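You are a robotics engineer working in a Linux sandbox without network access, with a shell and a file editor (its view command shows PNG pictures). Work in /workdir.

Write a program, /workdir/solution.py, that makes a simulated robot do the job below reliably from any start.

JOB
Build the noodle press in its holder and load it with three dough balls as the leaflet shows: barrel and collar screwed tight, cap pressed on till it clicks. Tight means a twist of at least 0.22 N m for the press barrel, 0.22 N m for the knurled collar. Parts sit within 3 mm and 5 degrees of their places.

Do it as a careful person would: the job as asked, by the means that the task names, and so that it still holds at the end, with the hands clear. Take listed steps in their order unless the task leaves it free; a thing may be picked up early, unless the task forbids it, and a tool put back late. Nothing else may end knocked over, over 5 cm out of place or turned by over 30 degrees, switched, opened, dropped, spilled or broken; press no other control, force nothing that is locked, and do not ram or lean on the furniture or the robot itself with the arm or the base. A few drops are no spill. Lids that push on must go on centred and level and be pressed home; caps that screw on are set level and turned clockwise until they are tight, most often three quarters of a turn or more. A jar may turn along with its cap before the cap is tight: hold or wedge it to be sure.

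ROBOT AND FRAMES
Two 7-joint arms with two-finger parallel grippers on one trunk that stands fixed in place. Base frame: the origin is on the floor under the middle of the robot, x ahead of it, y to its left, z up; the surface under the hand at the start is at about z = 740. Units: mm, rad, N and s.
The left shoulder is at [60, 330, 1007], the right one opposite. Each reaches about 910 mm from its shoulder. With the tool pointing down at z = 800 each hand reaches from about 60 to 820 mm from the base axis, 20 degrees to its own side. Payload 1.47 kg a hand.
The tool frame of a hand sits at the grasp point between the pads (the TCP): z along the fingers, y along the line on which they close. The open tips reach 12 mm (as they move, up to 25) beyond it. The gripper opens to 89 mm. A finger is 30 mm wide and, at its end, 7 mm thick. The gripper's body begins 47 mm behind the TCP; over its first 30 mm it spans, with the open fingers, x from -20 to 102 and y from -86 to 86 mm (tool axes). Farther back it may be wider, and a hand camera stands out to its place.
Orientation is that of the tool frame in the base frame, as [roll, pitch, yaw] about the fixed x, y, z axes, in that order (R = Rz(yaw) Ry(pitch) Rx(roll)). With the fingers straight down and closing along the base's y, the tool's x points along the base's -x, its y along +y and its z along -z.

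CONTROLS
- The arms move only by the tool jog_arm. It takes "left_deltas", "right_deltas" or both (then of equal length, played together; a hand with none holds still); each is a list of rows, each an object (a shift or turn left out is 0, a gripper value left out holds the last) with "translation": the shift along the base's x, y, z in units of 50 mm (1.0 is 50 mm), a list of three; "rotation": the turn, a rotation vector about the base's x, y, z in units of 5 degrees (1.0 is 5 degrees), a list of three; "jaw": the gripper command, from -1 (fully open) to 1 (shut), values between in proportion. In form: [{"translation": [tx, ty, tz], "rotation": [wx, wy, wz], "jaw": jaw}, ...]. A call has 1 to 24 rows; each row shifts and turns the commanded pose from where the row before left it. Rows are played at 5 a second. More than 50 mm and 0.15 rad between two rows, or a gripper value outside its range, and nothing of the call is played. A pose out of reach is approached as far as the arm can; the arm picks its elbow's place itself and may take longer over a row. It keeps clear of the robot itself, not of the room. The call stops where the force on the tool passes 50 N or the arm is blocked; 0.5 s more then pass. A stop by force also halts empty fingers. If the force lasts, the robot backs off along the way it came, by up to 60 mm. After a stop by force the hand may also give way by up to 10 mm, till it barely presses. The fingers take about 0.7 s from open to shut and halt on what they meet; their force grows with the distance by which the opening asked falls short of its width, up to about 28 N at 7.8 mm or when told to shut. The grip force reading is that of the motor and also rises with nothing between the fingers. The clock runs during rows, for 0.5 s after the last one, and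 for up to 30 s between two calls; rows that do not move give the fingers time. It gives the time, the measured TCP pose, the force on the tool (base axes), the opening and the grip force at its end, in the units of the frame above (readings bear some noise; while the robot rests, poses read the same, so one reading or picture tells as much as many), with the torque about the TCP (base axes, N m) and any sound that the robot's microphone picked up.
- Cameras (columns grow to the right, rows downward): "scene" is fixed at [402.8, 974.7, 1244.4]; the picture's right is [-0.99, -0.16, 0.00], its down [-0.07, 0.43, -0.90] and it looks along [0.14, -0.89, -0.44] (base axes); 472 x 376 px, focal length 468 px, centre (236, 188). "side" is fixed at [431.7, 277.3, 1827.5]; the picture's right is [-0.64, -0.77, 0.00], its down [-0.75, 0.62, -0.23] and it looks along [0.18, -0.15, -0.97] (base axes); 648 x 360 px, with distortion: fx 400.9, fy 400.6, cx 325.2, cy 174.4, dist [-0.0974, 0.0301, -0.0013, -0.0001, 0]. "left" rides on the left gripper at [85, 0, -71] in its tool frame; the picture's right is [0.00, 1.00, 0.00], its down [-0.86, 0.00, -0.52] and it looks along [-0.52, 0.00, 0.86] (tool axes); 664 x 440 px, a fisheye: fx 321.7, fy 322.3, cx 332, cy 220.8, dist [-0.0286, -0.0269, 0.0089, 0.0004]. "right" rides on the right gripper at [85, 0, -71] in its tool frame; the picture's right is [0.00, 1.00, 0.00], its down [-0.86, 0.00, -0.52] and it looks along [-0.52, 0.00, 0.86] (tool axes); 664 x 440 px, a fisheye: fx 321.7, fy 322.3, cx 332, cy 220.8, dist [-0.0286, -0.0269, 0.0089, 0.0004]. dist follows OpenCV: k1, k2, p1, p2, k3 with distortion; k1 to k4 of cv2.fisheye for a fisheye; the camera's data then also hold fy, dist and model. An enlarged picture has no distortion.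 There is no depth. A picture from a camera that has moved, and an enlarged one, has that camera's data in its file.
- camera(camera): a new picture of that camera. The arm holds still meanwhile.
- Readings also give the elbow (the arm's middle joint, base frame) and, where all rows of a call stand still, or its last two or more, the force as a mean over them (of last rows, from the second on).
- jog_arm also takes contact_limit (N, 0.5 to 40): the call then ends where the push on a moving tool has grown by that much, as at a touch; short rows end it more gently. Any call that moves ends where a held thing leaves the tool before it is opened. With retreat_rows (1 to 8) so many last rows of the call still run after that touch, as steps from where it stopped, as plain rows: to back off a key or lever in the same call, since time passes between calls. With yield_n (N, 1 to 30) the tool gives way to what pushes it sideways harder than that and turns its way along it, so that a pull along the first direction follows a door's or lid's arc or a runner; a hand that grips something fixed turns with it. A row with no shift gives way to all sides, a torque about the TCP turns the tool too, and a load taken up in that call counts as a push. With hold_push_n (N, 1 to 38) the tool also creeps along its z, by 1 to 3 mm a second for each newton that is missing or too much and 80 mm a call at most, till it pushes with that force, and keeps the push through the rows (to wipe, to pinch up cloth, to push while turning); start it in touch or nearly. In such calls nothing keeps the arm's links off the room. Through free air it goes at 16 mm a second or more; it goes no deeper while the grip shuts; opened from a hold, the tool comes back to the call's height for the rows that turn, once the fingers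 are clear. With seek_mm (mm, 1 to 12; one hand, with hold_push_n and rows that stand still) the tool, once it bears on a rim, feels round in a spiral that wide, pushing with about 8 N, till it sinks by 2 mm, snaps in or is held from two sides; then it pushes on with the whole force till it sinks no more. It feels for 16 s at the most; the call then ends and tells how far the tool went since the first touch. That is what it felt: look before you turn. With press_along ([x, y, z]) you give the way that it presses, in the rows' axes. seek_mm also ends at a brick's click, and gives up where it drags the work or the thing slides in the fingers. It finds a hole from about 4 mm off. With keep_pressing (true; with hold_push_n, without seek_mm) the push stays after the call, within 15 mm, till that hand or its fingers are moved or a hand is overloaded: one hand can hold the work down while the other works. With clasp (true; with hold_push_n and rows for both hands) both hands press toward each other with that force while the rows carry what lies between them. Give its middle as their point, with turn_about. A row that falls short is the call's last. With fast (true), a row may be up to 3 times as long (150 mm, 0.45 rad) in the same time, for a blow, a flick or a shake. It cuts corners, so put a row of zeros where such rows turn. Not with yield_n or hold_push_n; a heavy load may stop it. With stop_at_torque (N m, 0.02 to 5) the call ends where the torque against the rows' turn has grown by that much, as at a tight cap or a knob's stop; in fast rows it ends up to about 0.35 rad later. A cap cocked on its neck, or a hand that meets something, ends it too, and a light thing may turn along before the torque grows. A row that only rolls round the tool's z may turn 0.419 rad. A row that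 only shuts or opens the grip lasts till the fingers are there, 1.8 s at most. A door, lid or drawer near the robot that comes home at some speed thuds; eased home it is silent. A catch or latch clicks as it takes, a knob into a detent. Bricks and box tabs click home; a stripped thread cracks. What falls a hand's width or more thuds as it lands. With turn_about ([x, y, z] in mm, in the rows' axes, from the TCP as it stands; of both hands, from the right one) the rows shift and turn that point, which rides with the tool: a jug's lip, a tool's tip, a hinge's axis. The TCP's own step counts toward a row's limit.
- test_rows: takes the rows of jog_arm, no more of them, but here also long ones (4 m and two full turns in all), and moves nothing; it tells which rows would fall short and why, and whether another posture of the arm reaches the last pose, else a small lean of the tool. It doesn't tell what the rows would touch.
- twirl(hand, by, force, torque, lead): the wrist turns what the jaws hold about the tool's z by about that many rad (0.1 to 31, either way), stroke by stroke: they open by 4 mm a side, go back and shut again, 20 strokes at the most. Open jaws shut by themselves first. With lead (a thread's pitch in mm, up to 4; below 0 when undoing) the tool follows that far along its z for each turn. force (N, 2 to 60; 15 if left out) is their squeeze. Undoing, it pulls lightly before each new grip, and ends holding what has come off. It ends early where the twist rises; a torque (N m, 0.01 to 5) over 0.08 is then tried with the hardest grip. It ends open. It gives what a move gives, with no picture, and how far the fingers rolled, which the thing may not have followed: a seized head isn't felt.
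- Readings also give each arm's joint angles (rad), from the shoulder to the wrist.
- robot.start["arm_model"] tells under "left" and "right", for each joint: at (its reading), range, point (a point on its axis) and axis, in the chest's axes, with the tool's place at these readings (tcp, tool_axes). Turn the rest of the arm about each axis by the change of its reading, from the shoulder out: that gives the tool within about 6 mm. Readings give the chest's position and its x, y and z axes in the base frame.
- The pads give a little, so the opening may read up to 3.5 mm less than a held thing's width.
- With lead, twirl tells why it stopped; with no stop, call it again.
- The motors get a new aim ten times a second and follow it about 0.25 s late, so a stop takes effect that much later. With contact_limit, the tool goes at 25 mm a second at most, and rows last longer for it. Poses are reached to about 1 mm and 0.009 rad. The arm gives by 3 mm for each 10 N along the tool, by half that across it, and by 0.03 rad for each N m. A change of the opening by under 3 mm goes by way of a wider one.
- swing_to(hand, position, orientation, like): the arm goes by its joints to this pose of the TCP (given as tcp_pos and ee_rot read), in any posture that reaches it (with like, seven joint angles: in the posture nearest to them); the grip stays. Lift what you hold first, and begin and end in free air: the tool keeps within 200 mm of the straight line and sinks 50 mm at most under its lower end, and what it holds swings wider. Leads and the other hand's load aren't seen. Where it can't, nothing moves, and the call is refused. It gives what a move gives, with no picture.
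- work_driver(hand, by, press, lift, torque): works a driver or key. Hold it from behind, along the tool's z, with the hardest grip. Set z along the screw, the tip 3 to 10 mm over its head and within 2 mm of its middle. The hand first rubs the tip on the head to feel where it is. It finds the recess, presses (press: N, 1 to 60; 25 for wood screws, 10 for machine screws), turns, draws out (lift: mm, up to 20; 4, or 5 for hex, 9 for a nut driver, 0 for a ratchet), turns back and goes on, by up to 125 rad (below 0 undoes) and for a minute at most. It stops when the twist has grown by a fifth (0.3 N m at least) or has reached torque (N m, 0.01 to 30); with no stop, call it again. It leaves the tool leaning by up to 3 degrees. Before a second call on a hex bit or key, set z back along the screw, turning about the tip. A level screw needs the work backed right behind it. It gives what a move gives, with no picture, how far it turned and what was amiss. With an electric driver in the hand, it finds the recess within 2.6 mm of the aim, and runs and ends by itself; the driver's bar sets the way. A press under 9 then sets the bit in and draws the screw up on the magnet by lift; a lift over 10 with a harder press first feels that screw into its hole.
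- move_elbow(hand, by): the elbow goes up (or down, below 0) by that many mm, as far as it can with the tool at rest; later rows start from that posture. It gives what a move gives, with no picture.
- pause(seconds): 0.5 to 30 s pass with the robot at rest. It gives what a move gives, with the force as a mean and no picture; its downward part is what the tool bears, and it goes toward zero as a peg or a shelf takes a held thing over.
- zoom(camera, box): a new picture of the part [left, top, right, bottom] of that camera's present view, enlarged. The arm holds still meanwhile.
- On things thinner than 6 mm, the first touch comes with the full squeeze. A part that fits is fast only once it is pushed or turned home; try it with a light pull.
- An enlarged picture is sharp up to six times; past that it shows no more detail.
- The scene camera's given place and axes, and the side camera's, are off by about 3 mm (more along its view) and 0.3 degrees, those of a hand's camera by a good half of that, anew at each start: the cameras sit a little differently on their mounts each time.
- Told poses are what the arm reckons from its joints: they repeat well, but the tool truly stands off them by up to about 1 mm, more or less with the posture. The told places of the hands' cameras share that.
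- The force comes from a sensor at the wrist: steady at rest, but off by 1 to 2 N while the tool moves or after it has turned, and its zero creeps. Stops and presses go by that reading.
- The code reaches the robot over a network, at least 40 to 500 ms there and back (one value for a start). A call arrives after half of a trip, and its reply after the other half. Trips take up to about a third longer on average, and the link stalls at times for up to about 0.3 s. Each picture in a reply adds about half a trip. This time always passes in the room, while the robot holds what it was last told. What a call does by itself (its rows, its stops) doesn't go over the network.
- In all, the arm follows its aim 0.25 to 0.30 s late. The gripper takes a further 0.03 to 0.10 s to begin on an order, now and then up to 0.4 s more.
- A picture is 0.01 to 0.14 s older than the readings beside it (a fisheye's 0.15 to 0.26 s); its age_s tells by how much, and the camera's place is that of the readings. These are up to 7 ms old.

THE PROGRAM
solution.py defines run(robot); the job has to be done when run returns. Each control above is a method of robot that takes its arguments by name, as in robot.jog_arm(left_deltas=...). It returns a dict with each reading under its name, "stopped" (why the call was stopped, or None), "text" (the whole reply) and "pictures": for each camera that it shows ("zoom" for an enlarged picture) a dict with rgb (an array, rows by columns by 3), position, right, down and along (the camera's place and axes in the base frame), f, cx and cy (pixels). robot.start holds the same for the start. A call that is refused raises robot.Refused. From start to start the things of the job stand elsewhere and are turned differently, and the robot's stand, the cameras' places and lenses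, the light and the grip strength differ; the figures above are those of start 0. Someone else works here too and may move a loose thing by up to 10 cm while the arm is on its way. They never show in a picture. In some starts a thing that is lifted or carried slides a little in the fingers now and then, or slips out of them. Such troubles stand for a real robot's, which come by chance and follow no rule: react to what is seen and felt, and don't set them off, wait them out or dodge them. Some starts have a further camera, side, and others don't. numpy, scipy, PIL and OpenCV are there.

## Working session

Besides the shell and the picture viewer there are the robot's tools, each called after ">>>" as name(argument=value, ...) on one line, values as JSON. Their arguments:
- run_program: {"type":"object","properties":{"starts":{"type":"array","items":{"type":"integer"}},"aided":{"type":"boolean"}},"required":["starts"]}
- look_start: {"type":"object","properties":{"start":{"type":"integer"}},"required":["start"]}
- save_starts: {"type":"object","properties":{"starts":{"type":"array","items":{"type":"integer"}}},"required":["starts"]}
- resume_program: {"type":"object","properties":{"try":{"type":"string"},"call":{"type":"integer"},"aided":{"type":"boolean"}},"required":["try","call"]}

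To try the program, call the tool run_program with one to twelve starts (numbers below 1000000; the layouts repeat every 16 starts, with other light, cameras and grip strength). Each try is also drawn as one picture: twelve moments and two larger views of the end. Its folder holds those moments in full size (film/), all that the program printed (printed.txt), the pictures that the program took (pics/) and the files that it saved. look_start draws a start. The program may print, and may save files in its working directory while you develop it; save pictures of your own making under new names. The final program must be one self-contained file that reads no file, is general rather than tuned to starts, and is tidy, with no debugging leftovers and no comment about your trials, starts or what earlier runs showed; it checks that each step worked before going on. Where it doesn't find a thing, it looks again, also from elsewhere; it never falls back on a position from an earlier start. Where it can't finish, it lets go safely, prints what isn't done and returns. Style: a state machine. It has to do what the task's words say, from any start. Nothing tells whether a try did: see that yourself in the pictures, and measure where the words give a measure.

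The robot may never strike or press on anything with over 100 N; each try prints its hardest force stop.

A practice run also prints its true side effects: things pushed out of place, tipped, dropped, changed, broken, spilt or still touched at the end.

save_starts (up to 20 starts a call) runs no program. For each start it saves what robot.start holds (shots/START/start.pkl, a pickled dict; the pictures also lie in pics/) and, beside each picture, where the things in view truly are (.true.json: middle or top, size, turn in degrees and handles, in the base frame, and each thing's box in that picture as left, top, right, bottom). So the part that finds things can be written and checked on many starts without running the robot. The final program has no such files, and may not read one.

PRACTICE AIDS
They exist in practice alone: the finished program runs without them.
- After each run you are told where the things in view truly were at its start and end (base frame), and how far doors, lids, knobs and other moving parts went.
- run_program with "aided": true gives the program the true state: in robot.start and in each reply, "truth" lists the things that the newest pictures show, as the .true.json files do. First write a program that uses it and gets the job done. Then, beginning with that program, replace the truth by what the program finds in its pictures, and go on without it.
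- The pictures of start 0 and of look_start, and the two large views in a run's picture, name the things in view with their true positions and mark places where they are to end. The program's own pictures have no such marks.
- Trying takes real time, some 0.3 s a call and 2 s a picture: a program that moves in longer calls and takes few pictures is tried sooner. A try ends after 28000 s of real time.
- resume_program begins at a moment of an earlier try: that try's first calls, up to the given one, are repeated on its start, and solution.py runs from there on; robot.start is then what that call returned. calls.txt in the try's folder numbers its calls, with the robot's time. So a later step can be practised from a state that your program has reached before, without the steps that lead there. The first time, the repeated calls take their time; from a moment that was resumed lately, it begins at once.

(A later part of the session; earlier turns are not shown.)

```bash
cd /workdir && ls && ls dev runs && cat dev/p1_geometry.py
```

```text
dev
pics
runs
shots
solution.py
start0
dev:
base.py
cal1.pkl
geo.py
lib.py
mech.py
mont.py
p1_geometry.py
p2_vision.py
t1.py
t2.py

runs:
002_start1
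003_start1
004_start1
005_start1
006_start1
007_start1
008_start1
009_start1
010_start1
011_start1
012_start1
013_start1
"""Builds the noodle press in its holder and loads it, as the leaflet shows.

Every part is known by its shape. The hand cameras find it on the table, in the fingers and on the
press by fitting that shape to their pictures. A state machine takes the parts through the steps.
Lengths are in mm and angles in degrees unless a name says otherwise.
"""
import itertools
import math
from dataclasses import dataclass
from functools import cached_property, lru_cache

import cv2
import numpy as np
from scipy.spatial.transform import Rotation

TABLE = 740.0
X, Y, Z = np.eye(3)


# ---------------------------------------------------------------------------------------- geometry

def norm(v):
    return np.linalg.norm(v, axis=-1)


def unit(v):
    return v / (norm(v)[..., None] + 1e-12)


def turn(vector):
    """The rotation matrix of a rotation vector."""
    return Rotation.from_rotvec(vector, degrees=True).as_matrix()


def turn_of(matrix):
    return Rotation.from_matrix(matrix).as_rotvec(degrees=True)


def angle_between(a, b):
    return math.degrees(math.atan2(norm(np.cross(a, b)), np.dot(a, b)))


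def swing(a, b):
    """The rotation vector of the smallest turn that takes direction a to direction b."""
    return unit(np.cross(a, b)) * angle_between(a, b)


def heading(v):
    return math.degrees(math.atan2(v[1], v[0]))


def wrap(angle, period=360.0):
    return (angle + period / 2) % period - period / 2


def spread(half, step):
    """Evenly spaced values from -half to half, zero among them."""
    return step * np.arange(-int(half / step), int(half / step) + 1)


def lattice(xs, ys, zs=(0.0,)):
    return np.stack(np.meshgrid(xs, ys, zs, indexing='ij'), -1).reshape(-1, 3).astype(float)


class Pose:
    """A position p and an orientation R."""

    def __init__(self, p=(0.0, 0.0, 0.0), R=np.eye(3)):
        self.p, self.R = np.array(p, float), np.array(R, float)

    def __mul__(self, other):
        return Pose(self.p + self.R @ other.p, self.R @ other.R)

    def inverse(self):
        return Pose(-self.R.T @ self.p, self.R.T)

    def outward(self, points):
        return np.asarray(points) @ self.R.T + self.p

    def inward(self, points):
        return (points - self.p) @ self.R

    def shifted(self, by):
        return Pose(self.p + by, self.R)

    def turned(self, vector, about):
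        rotation = turn(vector)
        return Pose(about + rotation @ (self.p - about), rotation @ self.R)

    @property
    def axis(self):
        return self.R[:, 2]

    @property
    def tilt(self):
        return angle_between(self.axis, Z)

    @property
    def yaw(self):
        return heading(self.R[:, 0])


# ------------------------------------------------------------------------------------------ shapes
# An outline is a radius, or the (x, half width) corners of one quarter of a symmetric figure.

def hexagon(across_flats):
    return (0, across_flats / math.sqrt(3)), (across_flats / 2, across_flats / math.sqrt(12))


def rectangle(length, width):
    return (0, width / 2), (length / 2, width / 2)


def shrunk(outline, by):
    if np.isscalar(outline):
        return outline - by
    return tuple((min(x, outline[-1][0] - by), w - by) for x, w in outline)


def corner_distance(a, b):
    return np.hypot(np.maximum(a, 0), np.maximum(b, 0)) + np.minimum(np.maximum(a, b), 0)


def outline_distance(outline, x, y):
    if np.isscalar(outline):
        return np.hypot(x, y) - outline
    xs, widths = zip(*outline)
    return corner_distance(np.abs(x) - xs[-1], np.abs(y) - np.interp(np.abs(x), xs, widths))


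def trace(outline, centre, step, least=12):
    """Points along a level outline, and its tangents there."""
    if np.isscalar(outline):
        angles = np.linspace(0, 2 * np.pi, max(least, int(2 * np.pi * outline / step)), endpoint=False)
        out = np.stack([np.cos(angles), np.sin(angles), 0 * angles], -1)
        return centre + outline * out, np.cross(Z, out)
    half = np.array([(-x, w, 0) for x, w in outline[:0:-1]] + [(x, w, 0) for x, w in outline], float)
    corners = np.concatenate([half, -half, half[:1]])
    sides = np.diff(corners, axis=0)
    ends = np.cumsum(norm(sides))
    along = np.arange(step / 2, ends[-1], step)
    side = np.searchsorted(ends, along)
    tangents = unit(sides)[side]
    return centre + corners[side + 1] - tangents * (ends[side] - along)[:, None], tangents


class Slab:
    """An upright prism of one colour, perhaps with a hole through it and with rounded edges."""

    def __init__(self, colour, low, high, outline, hole=None, rounding=0.0, at=(0.0, 0.0)):
        self.colour, self.low, self.high, self.outline = colour, low, high, outline
        self.hole, self.rounding, self.at = hole, rounding, np.array([*at, 0.0])
        self.core = shrunk(outline, rounding)

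    def distance(self, points):
        x, y, z = np.moveaxis(points - self.at, -1, 0)
        above = np.maximum(z - self.high, self.low - z) + self.rounding
        distance = corner_distance(outline_distance(self.core, x, y), above) - self.rounding
        return corner_distance(distance, -outline_distance(self.hole, x, y)) if self.hole else distance

    def skin(self, step):
        """Points all over the outside."""
        heights = np.linspace(self.low, self.high, math.ceil((self.high - self.low) / step) + 1)
        points = [trace(self.outline, self.at + z * Z, step)[0] for z in heights]
        if self.hole:
            points += [trace(shrunk(self.hole, -2), self.at + z * Z, step)[0] for z in heights[[0, -1]]]
        reach = np.abs(points[0] - self.at).max(0)
        faces = self.at + lattice(spread(reach[0], step), spread(reach[1], step), heights[[0, -1]])
        points.append(faces[self.distance(faces * (1, 1, 0) + heights.mean() * Z) < 0])
        points = np.concatenate(points)
        slope = np.stack([self.distance(points + 0.1 * a) - self.distance(points - 0.1 * a) for a in (X, Y, Z)], -1)
        return points - unit(slope) * self.distance(points)[:, None]

    def contours(self, step):
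        """Lines as (points, tangents, radius): the eye sees an edge that far to either side of them."""
        low, high = self.low + self.rounding, self.high - self.rounding
        lines = [(*trace(self.core, self.at + z * Z, step, 28), self.rounding) for z in (low, high)]
        if np.isscalar(self.outline) and high - low > 6:
            axis = self.at + np.arange(low + 1.5, high - 1, step)[:, None] * Z
            lines.append((axis, np.tile(Z, (len(axis), 1)), self.outline))
        return lines


class Shape:
    """A solid made of slabs. Marks are further level edges on it, each (outline, z) or (outline, z, x, y)."""

    def __init__(self, slabs, marks=(), period=0):
        self.slabs, self.marks = slabs, marks
        self.period = period                # the turn after which it looks the same; 0 if it is round
        self.height = max(slab.high for slab in slabs)
        self.middle = self.height / 2 * Z
        self.hull = np.concatenate([slab.skin(12.0) for slab in slabs])
        self.radius = norm(self.hull - self.middle).max()
        self.bounds = self.hull.min(0) - 6, self.hull.max(0) + 6

    def distance(self, points, beyond=0.0):
        """Signed distances, exact for the points that are nearer than `beyond`."""
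        result = np.maximum(self.bounds[0] - points, points - self.bounds[1]).max(-1)
        near = result <= beyond
        if near.any():
            result[near] = np.min([slab.distance(points[near]) for slab in self.slabs], axis=0)
        return result

    @cached_property
    def patches(self):
        """Points of the surface, and the colour of each."""
        skins = [slab.skin(np.clip(self.radius / 7, 3, 9)) for slab in self.slabs]
        return np.concatenate(skins), np.repeat([slab.colour for slab in self.slabs], [len(s) for s in skins])

    @cached_property
    def contours(self):
        step = np.clip(self.radius / 14, 1.5, 4)
        lines = [line for slab in self.slabs for line in slab.contours(step)]
        lines += [(points, tangents, -radius) for points, tangents, radius in lines if radius]
        for outline, z, *at in self.marks:
            lines.append((*trace(outline, np.array([*(at or (0, 0)), z], float), step), 0.0))
        return (np.concatenate([line[0] for line in lines]), np.concatenate([line[1] for line in lines]),
                np.concatenate([np.full(len(line[0]), float(line[2])) for line in lines]))


@dataclass
class Body:
    shape: Shape
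    pose: Pose

    def distance(self, points, beyond=0.0):
        return self.shape.distance(self.pose.inward(points), beyond)

    @property
    def middle(self):
        return self.pose.outward(self.shape.middle)


HOLDER = Shape([Slab('brown', 0, 14, rectangle(150, 100), rounding=1.5),
                Slab('grey', 14, 26, hexagon(67), hexagon(59))],
               [(hexagon(61), 26), (hexagon(57), 23.5)] + [(4, 15, x, y) for x in (-61, 61) for y in (-36, 36)], 180)
RING = Shape([Slab('brass', 0, 20, hexagon(56), 16), Slab('brass', 20, 28, 24, 16), Slab('brass', 28, 35, 24, 20.5)],
             [(21.5, 35), (20, 33.5), (20, 28), (16, 28)], 60)
DIE = Shape([Slab('grey', 0, 14, 19.5, rounding=1.2)], [(18.5, 14), (2.5, 14)])
SEAL = Shape([Slab('red', 0, 5, 28.5, 24.8)], [(24.8, 0), (24.8, 5)])
BARREL = Shape([Slab('brass', 0, 16, 28, 24), Slab('maroon', 16, 92, 28, 19), Slab('brass', 92, 127, 24, 19.5)],
               [(21, 127), (19, 125)])
YOKE = Shape([Slab('maroon', 0, 18, ((0, 36), (16, 36), (70, 17), (155, 17)), 25, 5)], [(25, 17)], 180)
COLLAR = Shape([Slab('brass', 0, 14, 29, 24.5)], [(25.5, 14), (24.5, 13), (24.5, 1)])
BALL = Shape([Slab('white', 0, 28, 14, rounding=13.99)])
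PEG = Shape([Slab('white', 0, 75, 18), Slab('pale', 75, 105, 5.5)])
BAR = Shape([Slab('pale', 0, 16, ((0, 26), (16, 26), (70, 16), (155, 16)), 6.5, 5)], [(6.5, 15)], 180)
CAP = Shape([Slab('green', 0, 21, 13, rounding=2.5)])
```

```bash
cd /workdir && cat dev/p2_vision.py && cat dev/lib.py && cat dev/t2.py
```

```text
# ------------------------------------------------------------------------------------------ vision

# Ranges of log(red / green), log(blue / green) and log(brightness), all relative to the table top.
COLOURS = {
    'table': ((-0.07, 0.07), (-0.10, 0.12), (-0.9, 0.7)),
    'brown': ((0.14, 0.40), (-0.25, 0.10), (-1.2, 0.3)),
    'brass': ((0.00, 0.50), (-1.60, -0.30), (-1.3, 0.9)),
    'grey': ((-0.25, -0.04), (0.17, 0.60), (-0.7, 1.2)),
    'white': ((-0.20, -0.02), (0.12, 0.50), (-0.3, 1.2)),
    'red': ((0.55, 2.00), (-0.10, 0.60), (-1.6, 0.5)),
    'maroon': ((0.10, 0.60), (0.13, 0.50), (-1.8, 0.0)),
    'pale': ((0.07, 0.28), (-0.15, 0.10), (-0.2, 1.0)),
    'green': ((-2.00, -0.35), (-0.30, 0.40), (-1.6, 0.6)),
}


def sample(image, uv, outside=cv2.BORDER_REPLICATE):
    """The values of an image at pixel positions."""
    flat = uv.reshape(-1, 2).astype(np.float32)
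    padded = np.resize(flat, (math.ceil(len(flat) / 1024), 1024, 2))
    values = cv2.remap(image, padded, None, cv2.INTER_LINEAR, borderMode=outside)
    return values.reshape(-1, *image.shape[2:])[:len(flat)].reshape(*uv.shape[:-1], *image.shape[2:])


def blur(image, sigma):
    return cv2.GaussianBlur(image, (0, 0), max(sigma, 0.5))


def colour_features(rgb):
    red, green, blue = np.moveaxis(np.log(rgb + np.float32(8)), -1, 0)
    return np.stack([red - green, blue - green, (red + green + blue) / 3], -1)


class View:
    """A picture with its camera. `wood` is the colour that the table has in this camera."""

    def __init__(self, picture, wood=None):
        self.rgb = picture['rgb']
        self.size = np.array(self.rgb.shape[1::-1])
        axes = Rotation.from_matrix(np.transpose([picture['right'], picture['down'], picture['along']]))
        self.pose = Pose(picture['position'], axes.as_matrix())
        self.focal = np.array([picture['f'], picture.get('fy', picture['f'])])
        self.centre = np.array([picture['cx'], picture['cy']]) - 0.5
        self.fisheye = picture['dist'] if picture.get('model') == 'fisheye' else None
        self.wood = self.table_colour() if wood is None else wood
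        self.likeness = {}

    def project(self, points):
        local = self.pose.inward(points)
        if self.fisheye is None:
            scale = 1 / np.maximum(local[..., 2], 1e-3)
        else:
            off_axis = norm(local[..., :2]) + 1e-9
            angle = np.arctan2(off_axis, local[..., 2])
            scale = angle * np.polyval([*self.fisheye[::-1], 1], np.minimum(angle, 1.3) ** 2) / off_axis
        return self.centre + self.focal * local[..., :2] * scale[..., None]

    def shows(self, points):
        uv = self.project(points)
        ahead = unit(self.pose.inward(points))[..., 2] > 0.5
        return ahead & ((uv > 2) & (uv < self.size - 3)).all(-1)

    def scale(self, point):
        """Pixels per mm near a point."""
        across = unit(np.cross(point - self.pose.p, self.pose.R.T[:2]))
        return norm(self.project(point + across) - self.project(point)).mean()

    def table_colour(self):
        ground = lattice(np.arange(300, 750, 10), self.pose.p[1] * 0.5 + spread(300, 10), [TABLE])
        return np.median(sample(self.features, self.project(ground[self.shows(ground)])), axis=0)

    @cached_property
    def features(self):
        return colour_features(blur(self.rgb.astype(np.float32), 0.8))

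    def like(self, colour):
        """For each pixel, from 0 to 1, how much it looks like that colour."""
        if colour not in self.likeness:
            low, high = np.transpose(COLOURS[colour]) + self.wood
            excess = np.maximum(0, np.maximum(low - self.features, self.features - high)) / (0.04, 0.06, 0.25)
            self.likeness[colour] = np.exp(-(excess ** 2).sum(-1)).astype(np.float32)
        return self.likeness[colour]

    def edge_field(self, sigma):
        """Contrast at each pixel as (cos, sin) of twice its direction, then its strength; all squared."""
        features = blur(self.features, sigma) * np.float32((2.0, 1.5, 1.0)) * np.float32(math.hypot(sigma, 1.2))
        du, dv = (cv2.Sobel(features, cv2.CV_32F, *order, scale=2.5 / 8) for order in ((1, 0), (0, 1)))
        return np.stack([du * du - dv * dv, 2 * du * dv, du * du + dv * dv], -1).sum(2)

    def unhidden(self, points, bodies):
        """Which of the points are in the picture with nothing in front of them."""
        steps = np.concatenate([np.arange(0.0, 24, 1.5), np.arange(24, 260, 4.0)])
        seen = self.shows(points)
        for body in bodies:
            rays = self.pose.p - points[seen]
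            passing = norm(np.cross(body.middle - points[seen], unit(rays))) < body.shape.radius + 5
            which, rays = np.flatnonzero(seen)[passing], rays[passing]
            lengths = np.minimum(steps, norm(rays)[:, None] - 30)
            way = points[which, None] + unit(rays)[:, None] * lengths[..., None]
            seen[which] = body.distance(way).min(1, initial=1.0) > -0.35
        return seen


def visible_edges(view, body, others):
    """The edges that a body would show in a view, as points and tangents in the body's own frame."""
    points, tangents, radii = body.shape.contours
    sight = body.pose.inward(view.pose.p) - points
    sight -= tangents * (sight * tangents).sum(-1)[:, None]
    lean = np.clip(radii / norm(sight), -0.9, 0.9)[:, None]
    side = np.cross(tangents, unit(sight)) * np.sqrt(1 - lean ** 2) + unit(sight) * lean
    points = points + radii[:, None] * side
    keep = (radii == 0) | (body.shape.distance(points) > -0.08)
    keep[keep] = view.unhidden(body.pose.outward(points[keep]), [body, *others])
    return points[keep], tangents[keep]


def edge_normals(view, pose, points, tangents):
    uv = view.project(pose.outward(points))
    along = unit(view.project(pose.outward(points + 0.1 * tangents)) - uv)
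    return uv, along[:, ::-1] * (1, -1)


def doubled(normals):
    return np.stack([normals[:, 0] ** 2 - normals[:, 1] ** 2, 2 * normals[:, 0] * normals[:, 1]], -1)


def visible_patches(view, body, others, most=160):
    points, colours = body.shape.patches
    chosen = np.random.default_rng(0).permutation(len(points))[:2 * most]
    points, colours = body.pose.outward(points[chosen]), colours[chosen]
    seen = view.unhidden(points, [body, *others])
    return points[seen], colours[seen]


def colour_match(view, points, colours):
    """The share of surface points that have their colour; `points` may hold many placings of them."""
    uv = view.project(points)
    found = [sample(view.like(c), uv[..., colours == c, :], cv2.BORDER_CONSTANT).sum(-1) for c in set(colours)]
    return sum(found) / max(len(colours), 1)


def match(view, shape, poses, shifts, others=()):
    """Tries each pose with each shift. Gives (score, pose) for the best shift of each, the best first."""
    scale = view.scale(poses[0].outward(shape.middle))
    field = view.edge_field(0.5 * scale)
    field = blur(field[..., :2] / (field[..., 2:] + 0.2 ** 2), 0.7 * scale)
    results = []
    for pose in poses:
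        points, tangents = visible_edges(view, Body(shape, pose), others)
        patches, colours = visible_patches(view, Body(shape, pose), others)
        if len(points) < 12 or len(patches) < 6:
            continue
        some = slice(None, None, math.ceil(len(points) / 160))
        normals = edge_normals(view, pose, points[some], tangents[some])[1]
        uv = view.project(pose.outward(points[some]) + shifts[:, None])
        scores = (sample(field, uv, cv2.BORDER_CONSTANT) * doubled(normals)).sum(-1).mean(-1)
        scores += 0.5 * colour_match(view, patches + shifts[:, None], colours)
        results.append((scores.max(), pose.shifted(shifts[scores.argmax()])))
    return sorted(results, key=lambda result: -result[0])


def edge_peaks(field, uv, normals, scale, reach):
    """Looks across each edge. Gives offsets in mm, and weights that are above zero where an edge lies."""
    step = max(0.5, 0.12 * scale)
    offsets = spread(reach * scale + 2 * step, step)
    across = uv[:, None] + offsets[:, None] * normals[:, None]
    along = (normals[:, ::-1] * (1, -1))[:, None] * max(1.0, 0.5 * scale)
    values = sum(sample(field, across + k * along) for k in (-1, 0, 1)) / 3
    strength = np.sqrt(np.maximum((values[..., :2] * doubled(normals)[:, None]).sum(-1), 0))
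    before, here, after = strength[:, :-2], strength[:, 1:-1], strength[:, 2:]
    peak = (here > before) & (here >= after) & (here > 0.04) & (here ** 2 > 0.7 * values[:, 1:-1, 2])
    between = np.where(peak, (after - before) / (2 * (2 * here - before - after) + 1e-9), 0)
    return (offsets[1:-1] + between * step) / scale, peak * here ** 2 / (here ** 2 + 0.12 ** 2)


@dataclass
class Sighting:
    pose: Pose
    edges: float            # the share of the shape's edges that were seen where they belong
    colour: float           # the share of its surface that had the right colour

    @property
    def score(self):
        return self.edges + 0.3 * self.colour


def refine(view, shape, pose, slack, others=(), frame=np.eye(3), reach=3.0):
    """Draws a pose onto the edges in a view.

    `slack` is how far it may shift along and turn about the axes of `frame` without good evidence.
    """
    scale = view.scale(pose.outward(shape.middle))
    field = view.edge_field(0.15 * scale)
    fine = max(0.3, 0.7 / scale)
    stiffness = np.diag(1 / np.array(slack, float) ** 2)
    moved = np.zeros(6)
    for widest in (reach * 0.6, reach * 0.3, fine, None):
        points, tangents = visible_edges(view, Body(shape, pose), others)
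        if len(points) < 12:
            return Sighting(pose, 0.0, 0.0)
        uv, normals = edge_normals(view, pose, points, tangents)
        offsets, weights = edge_peaks(field, uv, normals, scale, reach)
        if widest is None:
            break
        points, middle = pose.outward(points), pose.outward(shape.middle)
        motions = [*frame.T, *(np.radians(np.cross(axis, points - middle)) for axis in frame.T)]
        slopes = np.stack([((view.project(points + 0.1 * m) - uv) * normals).sum(-1) for m in motions], -1)
        slopes /= 0.1 * scale
        change = np.zeros(6)
        for width in np.geomspace(max(widest, fine), max(widest / 2, fine), 6):
            pull = weights * np.exp(-0.5 * ((offsets - (slopes @ change)[:, None]) / width) ** 2)
            pull /= (pull.sum(1, keepdims=True) + 0.1) * 8 * width ** 2
            change = np.linalg.solve((slopes.T * pull.sum(1)) @ slopes + stiffness,
                                     slopes.T @ (pull * offsets).sum(1) - stiffness @ moved)
        moved += change
        pose = pose.turned(frame @ change[3:], middle).shifted(frame @ change[:3])
    edges = (np.minimum(2 * weights, 1) * np.exp(-0.5 * (offsets / (1.3 * fine)) ** 2)).max(1).mean()
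    return Sighting(pose, edges, colour_match(view, *visible_patches(view, Body(shape, pose), others)))


import glob,pickle,json,os,time
for f in sorted(glob.glob('/workdir/dev/p[0-9]_*.py')): exec(compile(open(f).read(),f,'exec'))
np.set_printoptions(precision=2,suppress=True,linewidth=200)
def overlay(view,bodies,others=(),crop=None,size=None,text=None):
    im=np.ascontiguousarray(view.rgb).copy(); k=1; o=np.zeros(2)
    uvs=[view.project(b.pose.outward(visible_edges(view,b,others)[0])) for b in bodies]
    if crop and sum(map(len,uvs)):
        a=np.concatenate(uvs); c=(a.min(0)+a.max(0))/2; h=(a.max(0)-a.min(0)).max()/2*crop+4
        k=size/(2*h); o=c-h
        im=cv2.warpAffine(im,np.array([[k,0,-k*o[0]],[0,k,-k*o[1]]]),(size,size),flags=cv2.INTER_CUBIC)
    elif size:
        k=size/im.shape[1]; im=cv2.warpAffine(im,np.array([[k,0,0],[0,k,0.]]),(size,size),flags=cv2.INTER_AREA)
    for uv in uvs:
        for u in uv: cv2.circle(im,tuple(np.round((u-o)*k*16).astype(int).tolist()),16,(0,255,255),-1,cv2.LINE_AA,4)
    if text:
        for i,t in enumerate(text.split('\n')):
            cv2.putText(im,t,(3,13+14*i),0,0.42,(0,0,0),3); cv2.putText(im,t,(3,13+14*i),0,0.42,(255,255,0),1)
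    return im
def sheet(ims,cols,name='/workdir/pics/m1.png'):
    ims=list(ims)
    while len(ims)%cols: ims.append(ims[0]*0)
    cv2.imwrite(name,np.vstack([np.hstack(ims[i:i+cols]) for i in range(0,len(ims),cols)])[...,::-1])
from lib import *
from scipy.optimize import least_squares
L=pickle.load(open('/workdir/runs/013_start1/log.pkl','rb'))
st=pickle.load(open('/workdir/shots/1/start.pkl','rb'))
wood={h:View(st['pictures'][h]).wood for h in ('left','right')}
T=dict(ring=(RING,(535,164),-76),die=(DIE,(395,282),0),seal=(SEAL,(551,291),0),holder=(HOLDER,(595,20),90),barrel=(BARREL,(409,52),0),collar=(COLLAR,(415,-150),0),peg=(PEG,(460,-71),0),cap=(CAP,(590,-316),0),ball=(BALL,(600,-236),0),yoke=(YOKE,(731,168),-95),bar=(BAR,(715,-173),-91))
T['yokec']=T['yoke'];T['barc']=T['bar']
if __name__=='__main__':
  cal={}
  for h in ('left','right'):
    obs=[]
    for n,p in L:
        hh,name,k=n.split('_')
        if hh!=h or name[:3] in('yok','bar') and name!='barrel': continue
        sh,xy,yaw=T[name]; v=View(p,wood[h])
        m=match(v,sh,[Pose((*xy,740),turn(yaw*Z))],lattice(spread(6,1),spread(6,1)))
        s=refine(v,sh,m[0][1],(9,9,3,.1,.1,9 if sh.period else .01))
        obs.append((name,v.pose,v.pose.inward(s.pose.outward(sh.middle)),s))
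    names=sorted({o[0] for o in obs})
    def res(x):
        C=Pose(x[:3],turn(x[3:6])); r=[]
        for name,cp,loc,s in obs:
            i=6+4*names.index(name)
            r+=list((cp*C).outward(loc*(1+x[i+3]))-np.array([*T[name][1],740])-T[name][0].middle-x[i:i+3])
        return np.r_[r,x[3:6]*2,x[8::4]*2]
    o=least_squares(res,np.zeros(6+4*len(names))); x=o.x
    print(h,x[:6],'rms',o.fun[:3*len(obs)].reshape(-1,3).std(0))
    for i,n in enumerate(names): print('  ',n,x[6+4*i:9+4*i],'scale %.4f'%(1+x[9+4*i]),np.array([b[3].edges for b in obs if b[0]==n]))
    cal[h]=x[:6]
  pickle.dump(cal,open('cal1.pkl','wb'))
```

```bash
cd /workdir && cat dev/base.py dev/mech.py && cat solution.py | head -150
```

```text
import numpy as np, cv2, pickle, math, time
from PIL import Image
from scipy.spatial.transform import Rotation as Rot

def Rz(a): return Rot.from_euler('z',a,degrees=True).as_matrix()
def Ry(a): return Rot.from_euler('y',a,degrees=True).as_matrix()
def Rx(a): return Rot.from_euler('x',a,degrees=True).as_matrix()
VERB=False
DOWN=np.diag([-1.,1,-1])
def project(p,X):
    X=np.asarray(X,float); d=X-p['position']
    x,y,z=d@p['right'],d@p['down'],d@p['along']
    if p.get('model')=='fisheye':
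        r=np.hypot(x,y)+1e-9; th=np.arctan2(r,z); k=p['dist']
        s=th*(1+k[0]*th**2+k[1]*th**4+k[2]*th**6+k[3]*th**8)/r
        a,b=x*s,y*s
    else:
        a,b=x/z,y/z
        if p.get('model')=='radial':
            k=p['dist']; r2=a*a+b*b; g=1+k[0]*r2+k[1]*r2**2+k[4]*r2**3
            a,b=a*g+2*k[2]*a*b+k[3]*(r2+2*a*a), b*g+k[2]*(r2+2*b*b)+2*k[3]*a*b
    return np.stack([p['cx']+p['f']*a,p['cy']+p.get('fy',p['f'])*b],-1)
class Dev:
    def __init__(s,robot):
        s.r=robot; s.last=robot.start; s.log=[]
        s.cam={}
        for h in ('left','right'):
            if h in robot.start['pictures']:
                p=robot.start['pictures'][h]; P,R=s.pose(h)
                s.cam[h]=dict(p,position=R.T@(p['position']-P),right=R.T@p['right'],down=R.T@p['down'],along=R.T@p['along'])
    def pose(s,h):
        return np.array(s.last[h+'_tcp_pos']),Rot.from_euler('xyz',s.last[h+'_ee_rot']).as_matrix()
    def camnow(s,h):
        P,R=s.pose(h); c=s.cam[h]
        return dict(c,position=P+R@c['position'],right=R@c['right'],down=R@c['down'],along=R@c['along'])
    def move(s,h,P,R=None,jaw=None,step=40,**kw):
        P0,R0=s.pose(h)
        if R is None: R=R0
        d=np.array(P,float)-P0; w=Rot.from_matrix(R@R0.T).as_rotvec()
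        n=max(1,math.ceil(np.linalg.norm(d)/step),math.ceil(np.linalg.norm(w)/0.14))
        row={'translation':list(d/n/50),'rotation':list(np.degrees(w)/n/5)}
        if jaw is not None: row['jaw']=jaw
        while n>0:
            k=min(n,24); n-=k
            t=time.time()
            s.last=s.r.jog_arm(**{h+'_deltas':[row]*k},**kw)
            if VERB: print('move',h,np.round(P,1),'->',s.last[h+'_tcp_pos'],s.last[h+'_ee_rot'],s.last['stopped'],list(s.last.get('pictures',{})),'t',s.last['t'],round(time.time()-t,2))
            if s.last['stopped']: break
        return s.last
    def zoomat(s,h,X,mm,name):
        c=s.camnow(h); u=project(c,X); half=mm/2/np.linalg.norm(np.array(X)-c['position'])*c['f']
        box=[int(u[0]-half*1.5),int(u[1]-half),int(u[0]+half*1.5),int(u[1]+half)]
        box=[max(0,box[0]),max(0,box[1]),min(664,box[2]),min(440,box[3])]
        t=time.time()
        r=s.r.zoom(camera=h,box=box); p=r['pictures']['zoom']
        if VERB: print(name,box,r['text'],{k:v for k,v in p.items() if k!='rgb'},round(time.time()-t,2))
        s.log.append((name,p)); Image.fromarray(p['rgb']).save(name+'.png')
        return p
    def save(s): pickle.dump(s.log,open('log.pkl','wb'))
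def tip(w): return 12+math.sqrt(55**2-(35.465-(88.8-w)/2)**2)-42.04
def jw(w): return 1-2*w/88.8
class M(Dev):
    def __init__(s,robot):
        s.r=robot; s.last=robot.start; s.log=[]; s.cam={}; s.out=open('out.txt','w')
        s.last=robot.pause(seconds=0.5)
        for h in ('left','right'):
            p=robot.camera(camera=h)['pictures'][h]; P,R=s.pose(h)
            s.cam[h]=dict(p,position=R.T@(p['position']-P),right=R.T@p['right'],down=R.T@p['down'],along=R.T@p['along'])
        s.scene=robot.camera(camera='scene')['pictures']['scene']
    def P(s,*a): print(*a,file=s.out,flush=True)
    def rep(s,h,tag):
        r=s.last
        extra=[l for l in r['text'].split('\n') if not l.startswith(('left_','right_','chest','t:')) and 'allow a turn' not in l]
        s.P(tag,r['t'],r[h+'_tcp_pos'],'yaw',round(math.degrees(r[h+'_ee_rot'][2])%360-180,1),'F',r[h+'_contact_force'],'M',r[h+'_moment'],'w',r[h+'_opening'],r[h+'_gripper_force'],[e[:200].replace('the force on the tool changed by as much as was asked; the commanded pose now lies on the row\'s line, as far along as the tool got','touch') for e in extra])
    def settle(s,h,P,R):
        s.move(h,P,R)
        for i in range(3):
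            if np.linalg.norm((s.pose(h)[0]-P)[:2])<0.5: break
            s.move(h,P,R)
    def jaw(s,h,w):
        s.last=s.r.jog_arm(**{h+'_deltas':[{'jaw':jw(w)},{}]})
    def rel(s,h,t,step=10,**kw):
        n=max(1,min(24,math.ceil(np.linalg.norm(t)/step)))
        s.last=s.r.jog_arm(**{h+'_deltas':[{'translation':[a/50/n for a in t]}]*n},**kw)
    def up(s,h,z):
        s.rel(h,[0,0,max(0,z-s.pose(h)[0][2])],25)
    def pick(s,h,xy,tipz,w,yaw,zs,R=None):
        R=Rz(yaw)@DOWN if R is None else R
        s.up(h,zs); s.move(h,[*xy,zs],R,jaw=jw(min(88,w+16)))
        s.move(h,[*xy,tipz+tip(w)+35],R); s.settle(h,[*xy,tipz+tip(w)],R); s.jaw(h,0); s.rep(h,'grip'); s.up(h,zs); s.rep(h,'lift')
        return tipz+tip(w)-740
    def shot(s,X,name,mm=120):
        c=s.scene;u=project(c,X); half=mm/2/np.linalg.norm(np.array(X)-c['position'])*c['f']
        r=s.r.zoom(camera='scene',box=[int(u[0]-half*1.25),int(u[1]-half),int(u[0]+half*1.25),int(u[1]+half)])
        Image.fromarray(r['pictures']['zoom']['rgb']).save(name+'.png')
        r=s.r.camera(camera='scene')
        s.P(name,[(t['name'][-6:],t['centre'],t['yaw'],t['tilt'],t['foot_top_z']) for t in r['truth'] if math.hypot(t['centre'][0]-X[0],t['centre'][1]-X[1])<40])
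    def place(s,h,xy,zfoot,dz,yaw,zs,name,lead=25):
        R=Rz(yaw)@DOWN
        s.move(h,[*xy,zs],R); s.zoomat(h,[*xy,zs-40],130,name+'_hover')
        s.settle(h,[*xy,zfoot+dz+lead],R); s.rep(h,'above'); s.zoomat(h,[*xy,zfoot+lead],90,name+'_near')
        s.rel(h,[0,0,-lead-12],2.5,contact_limit=6); s.rep(h,'down'); s.P('   foot at',s.pose(h)[0][2]-dz)
    def letgo(s,h,w,zs,name,X):
        s.jaw(h,min(88,w+14)); s.rel(h,[0,0,70],15); s.jaw(h,88); s.zoomat(h,X,90,name+'_done'); s.up(h,zs); s.shot(X,name+'_s')
import numpy as np, cv2, pickle, math, time
from PIL import Image
from scipy.spatial.transform import Rotation as Rot

def Rz(a): return Rot.from_euler('z',a,degrees=True).as_matrix()
def Ry(a): return Rot.from_euler('y',a,degrees=True).as_matrix()
def Rx(a): return Rot.from_euler('x',a,degrees=True).as_matrix()
VERB=False
DOWN=np.diag([-1.,1,-1])
def project(p,X):
    X=np.asarray(X,float); d=X-p['position']
    x,y,z=d@p['right'],d@p['down'],d@p['along']
    if p.get('model')=='fisheye':
        r=np.hypot(x,y)+1e-9; th=np.arctan2(r,z); k=p['dist']
        s=th*(1+k[0]*th**2+k[1]*th**4+k[2]*th**6+k[3]*th**8)/r
        a,b=x*s,y*s
    else:
        a,b=x/z,y/z
        if p.get('model')=='radial':
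            k=p['dist']; r2=a*a+b*b; g=1+k[0]*r2+k[1]*r2**2+k[4]*r2**3
            a,b=a*g+2*k[2]*a*b+k[3]*(r2+2*a*a), b*g+k[2]*(r2+2*b*b)+2*k[3]*a*b
    return np.stack([p['cx']+p['f']*a,p['cy']+p.get('fy',p['f'])*b],-1)
class Dev:
    def __init__(s,robot):
        s.r=robot; s.last=robot.start; s.log=[]
        s.cam={}
        for h in ('left','right'):
            if h in robot.start['pictures']:
                p=robot.start['pictures'][h]; P,R=s.pose(h)
                s.cam[h]=dict(p,position=R.T@(p['position']-P),right=R.T@p['right'],down=R.T@p['down'],along=R.T@p['along'])
    def pose(s,h):
        return np.array(s.last[h+'_tcp_pos']),Rot.from_euler('xyz',s.last[h+'_ee_rot']).as_matrix()
    def camnow(s,h):
        P,R=s.pose(h); c=s.cam[h]
        return dict(c,position=P+R@c['position'],right=R@c['right'],down=R@c['down'],along=R@c['along'])
    def move(s,h,P,R=None,jaw=None,step=40,**kw):
        P0,R0=s.pose(h)
        if R is None: R=R0
        d=np.array(P,float)-P0; w=Rot.from_matrix(R@R0.T).as_rotvec()
        n=max(1,math.ceil(np.linalg.norm(d)/step),math.ceil(np.linalg.norm(w)/0.14))
        row={'translation':list(d/n/50),'rotation':list(np.degrees(w)/n/5)}
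        if jaw is not None: row['jaw']=jaw
        while n>0:
            k=min(n,24); n-=k
            t=time.time()
            s.last=s.r.jog_arm(**{h+'_deltas':[row]*k},**kw)
            if VERB: print('move',h,np.round(P,1),'->',s.last[h+'_tcp_pos'],s.last[h+'_ee_rot'],s.last['stopped'],list(s.last.get('pictures',{})),'t',s.last['t'],round(time.time()-t,2))
            if s.last['stopped']: break
        return s.last
    def zoomat(s,h,X,mm,name):
        c=s.camnow(h); u=project(c,X); half=mm/2/np.linalg.norm(np.array(X)-c['position'])*c['f']
        box=[int(u[0]-half*1.5),int(u[1]-half),int(u[0]+half*1.5),int(u[1]+half)]
        box=[max(0,box[0]),max(0,box[1]),min(664,box[2]),min(440,box[3])]
        t=time.time()
        r=s.r.zoom(camera=h,box=box); p=r['pictures']['zoom']
        if VERB: print(name,box,r['text'],{k:v for k,v in p.items() if k!='rgb'},round(time.time()-t,2))
        s.log.append((name,p)); Image.fromarray(p['rgb']).save(name+'.png')
        return p
    def save(s): pickle.dump(s.log,open('log.pkl','wb'))
def run(robot):
    d=Dev(robot)
    def around(h,name,xy,top,mm,views):
        sg=1 if h=='left' else -1
        az=math.degrees(math.atan2(xy[1]-330*sg,xy[0]-60))
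        P0,R0=d.pose(h); d.move(h,[P0[0],P0[1],max(P0[2],930)])
        cur=20; d.move(h,[*xy,940],Rz(az+sg*cur)@DOWN)
        for k,(tw,hz,back) in enumerate(views+[(20,None,0)]):
            R=Rz(az+sg*tw)@DOWN; P=np.array([*xy,max(740+top+hz,885) if hz else 940])+R[:,0]*back
            if abs(tw-cur)>150: d.move(h,(P+d.pose(h)[0])/2,Rz(az+sg*(tw+cur)/2)@DOWN)
            d.move(h,P,R); cur=tw
            if hz: d.zoomat(h,[*xy,740+top/2],mm,f'{h}_{name}_{k}')
    V=[(20,100,0),(20,60,110),(110,100,0),(110,120,-50),(200,100,0),(200,60,80),(290,100,0)]
    VH=[(20,130,0),(20,250,0),(110,250,0),(110,130,0),(200,130,0),(200,250,0),(290,250,0),(290,130,0)]
    d.move('right',[300,-400,1050])
    around('left','holder',(595,20),26,190,VH)
    around('left','ring',(535,164),35,75,V)
    around('left','die',(395,282),14,50,V)
    around('left','seal',(551,291),5,65,V)
    around('left','barrel',(409,52),127,130,V)
    VB=[(20,170,0),(20,120,110),(20,170,-10),(60,170,0),(110,170,0),(150,170,0)]
    around('left','yoke',(731,168),18,260,VB)
    around('left','yokec',(731,168),18,120,VB)
    d.move('left',[300,400,1050],DOWN)
    around('right','holder',(595,20),26,190,VH)
    around('right','collar',(415,-150),14,70,V)
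    around('right','peg',(460,-71),105,110,V)
    around('right','cap',(590,-316),21,40,V)
    around('right','ball',(600,-236),28,40,V)
    around('right','bar',(715,-173),16,260,VB)
    around('right','barc',(715,-173),16,110,VB)
    d.save()
```

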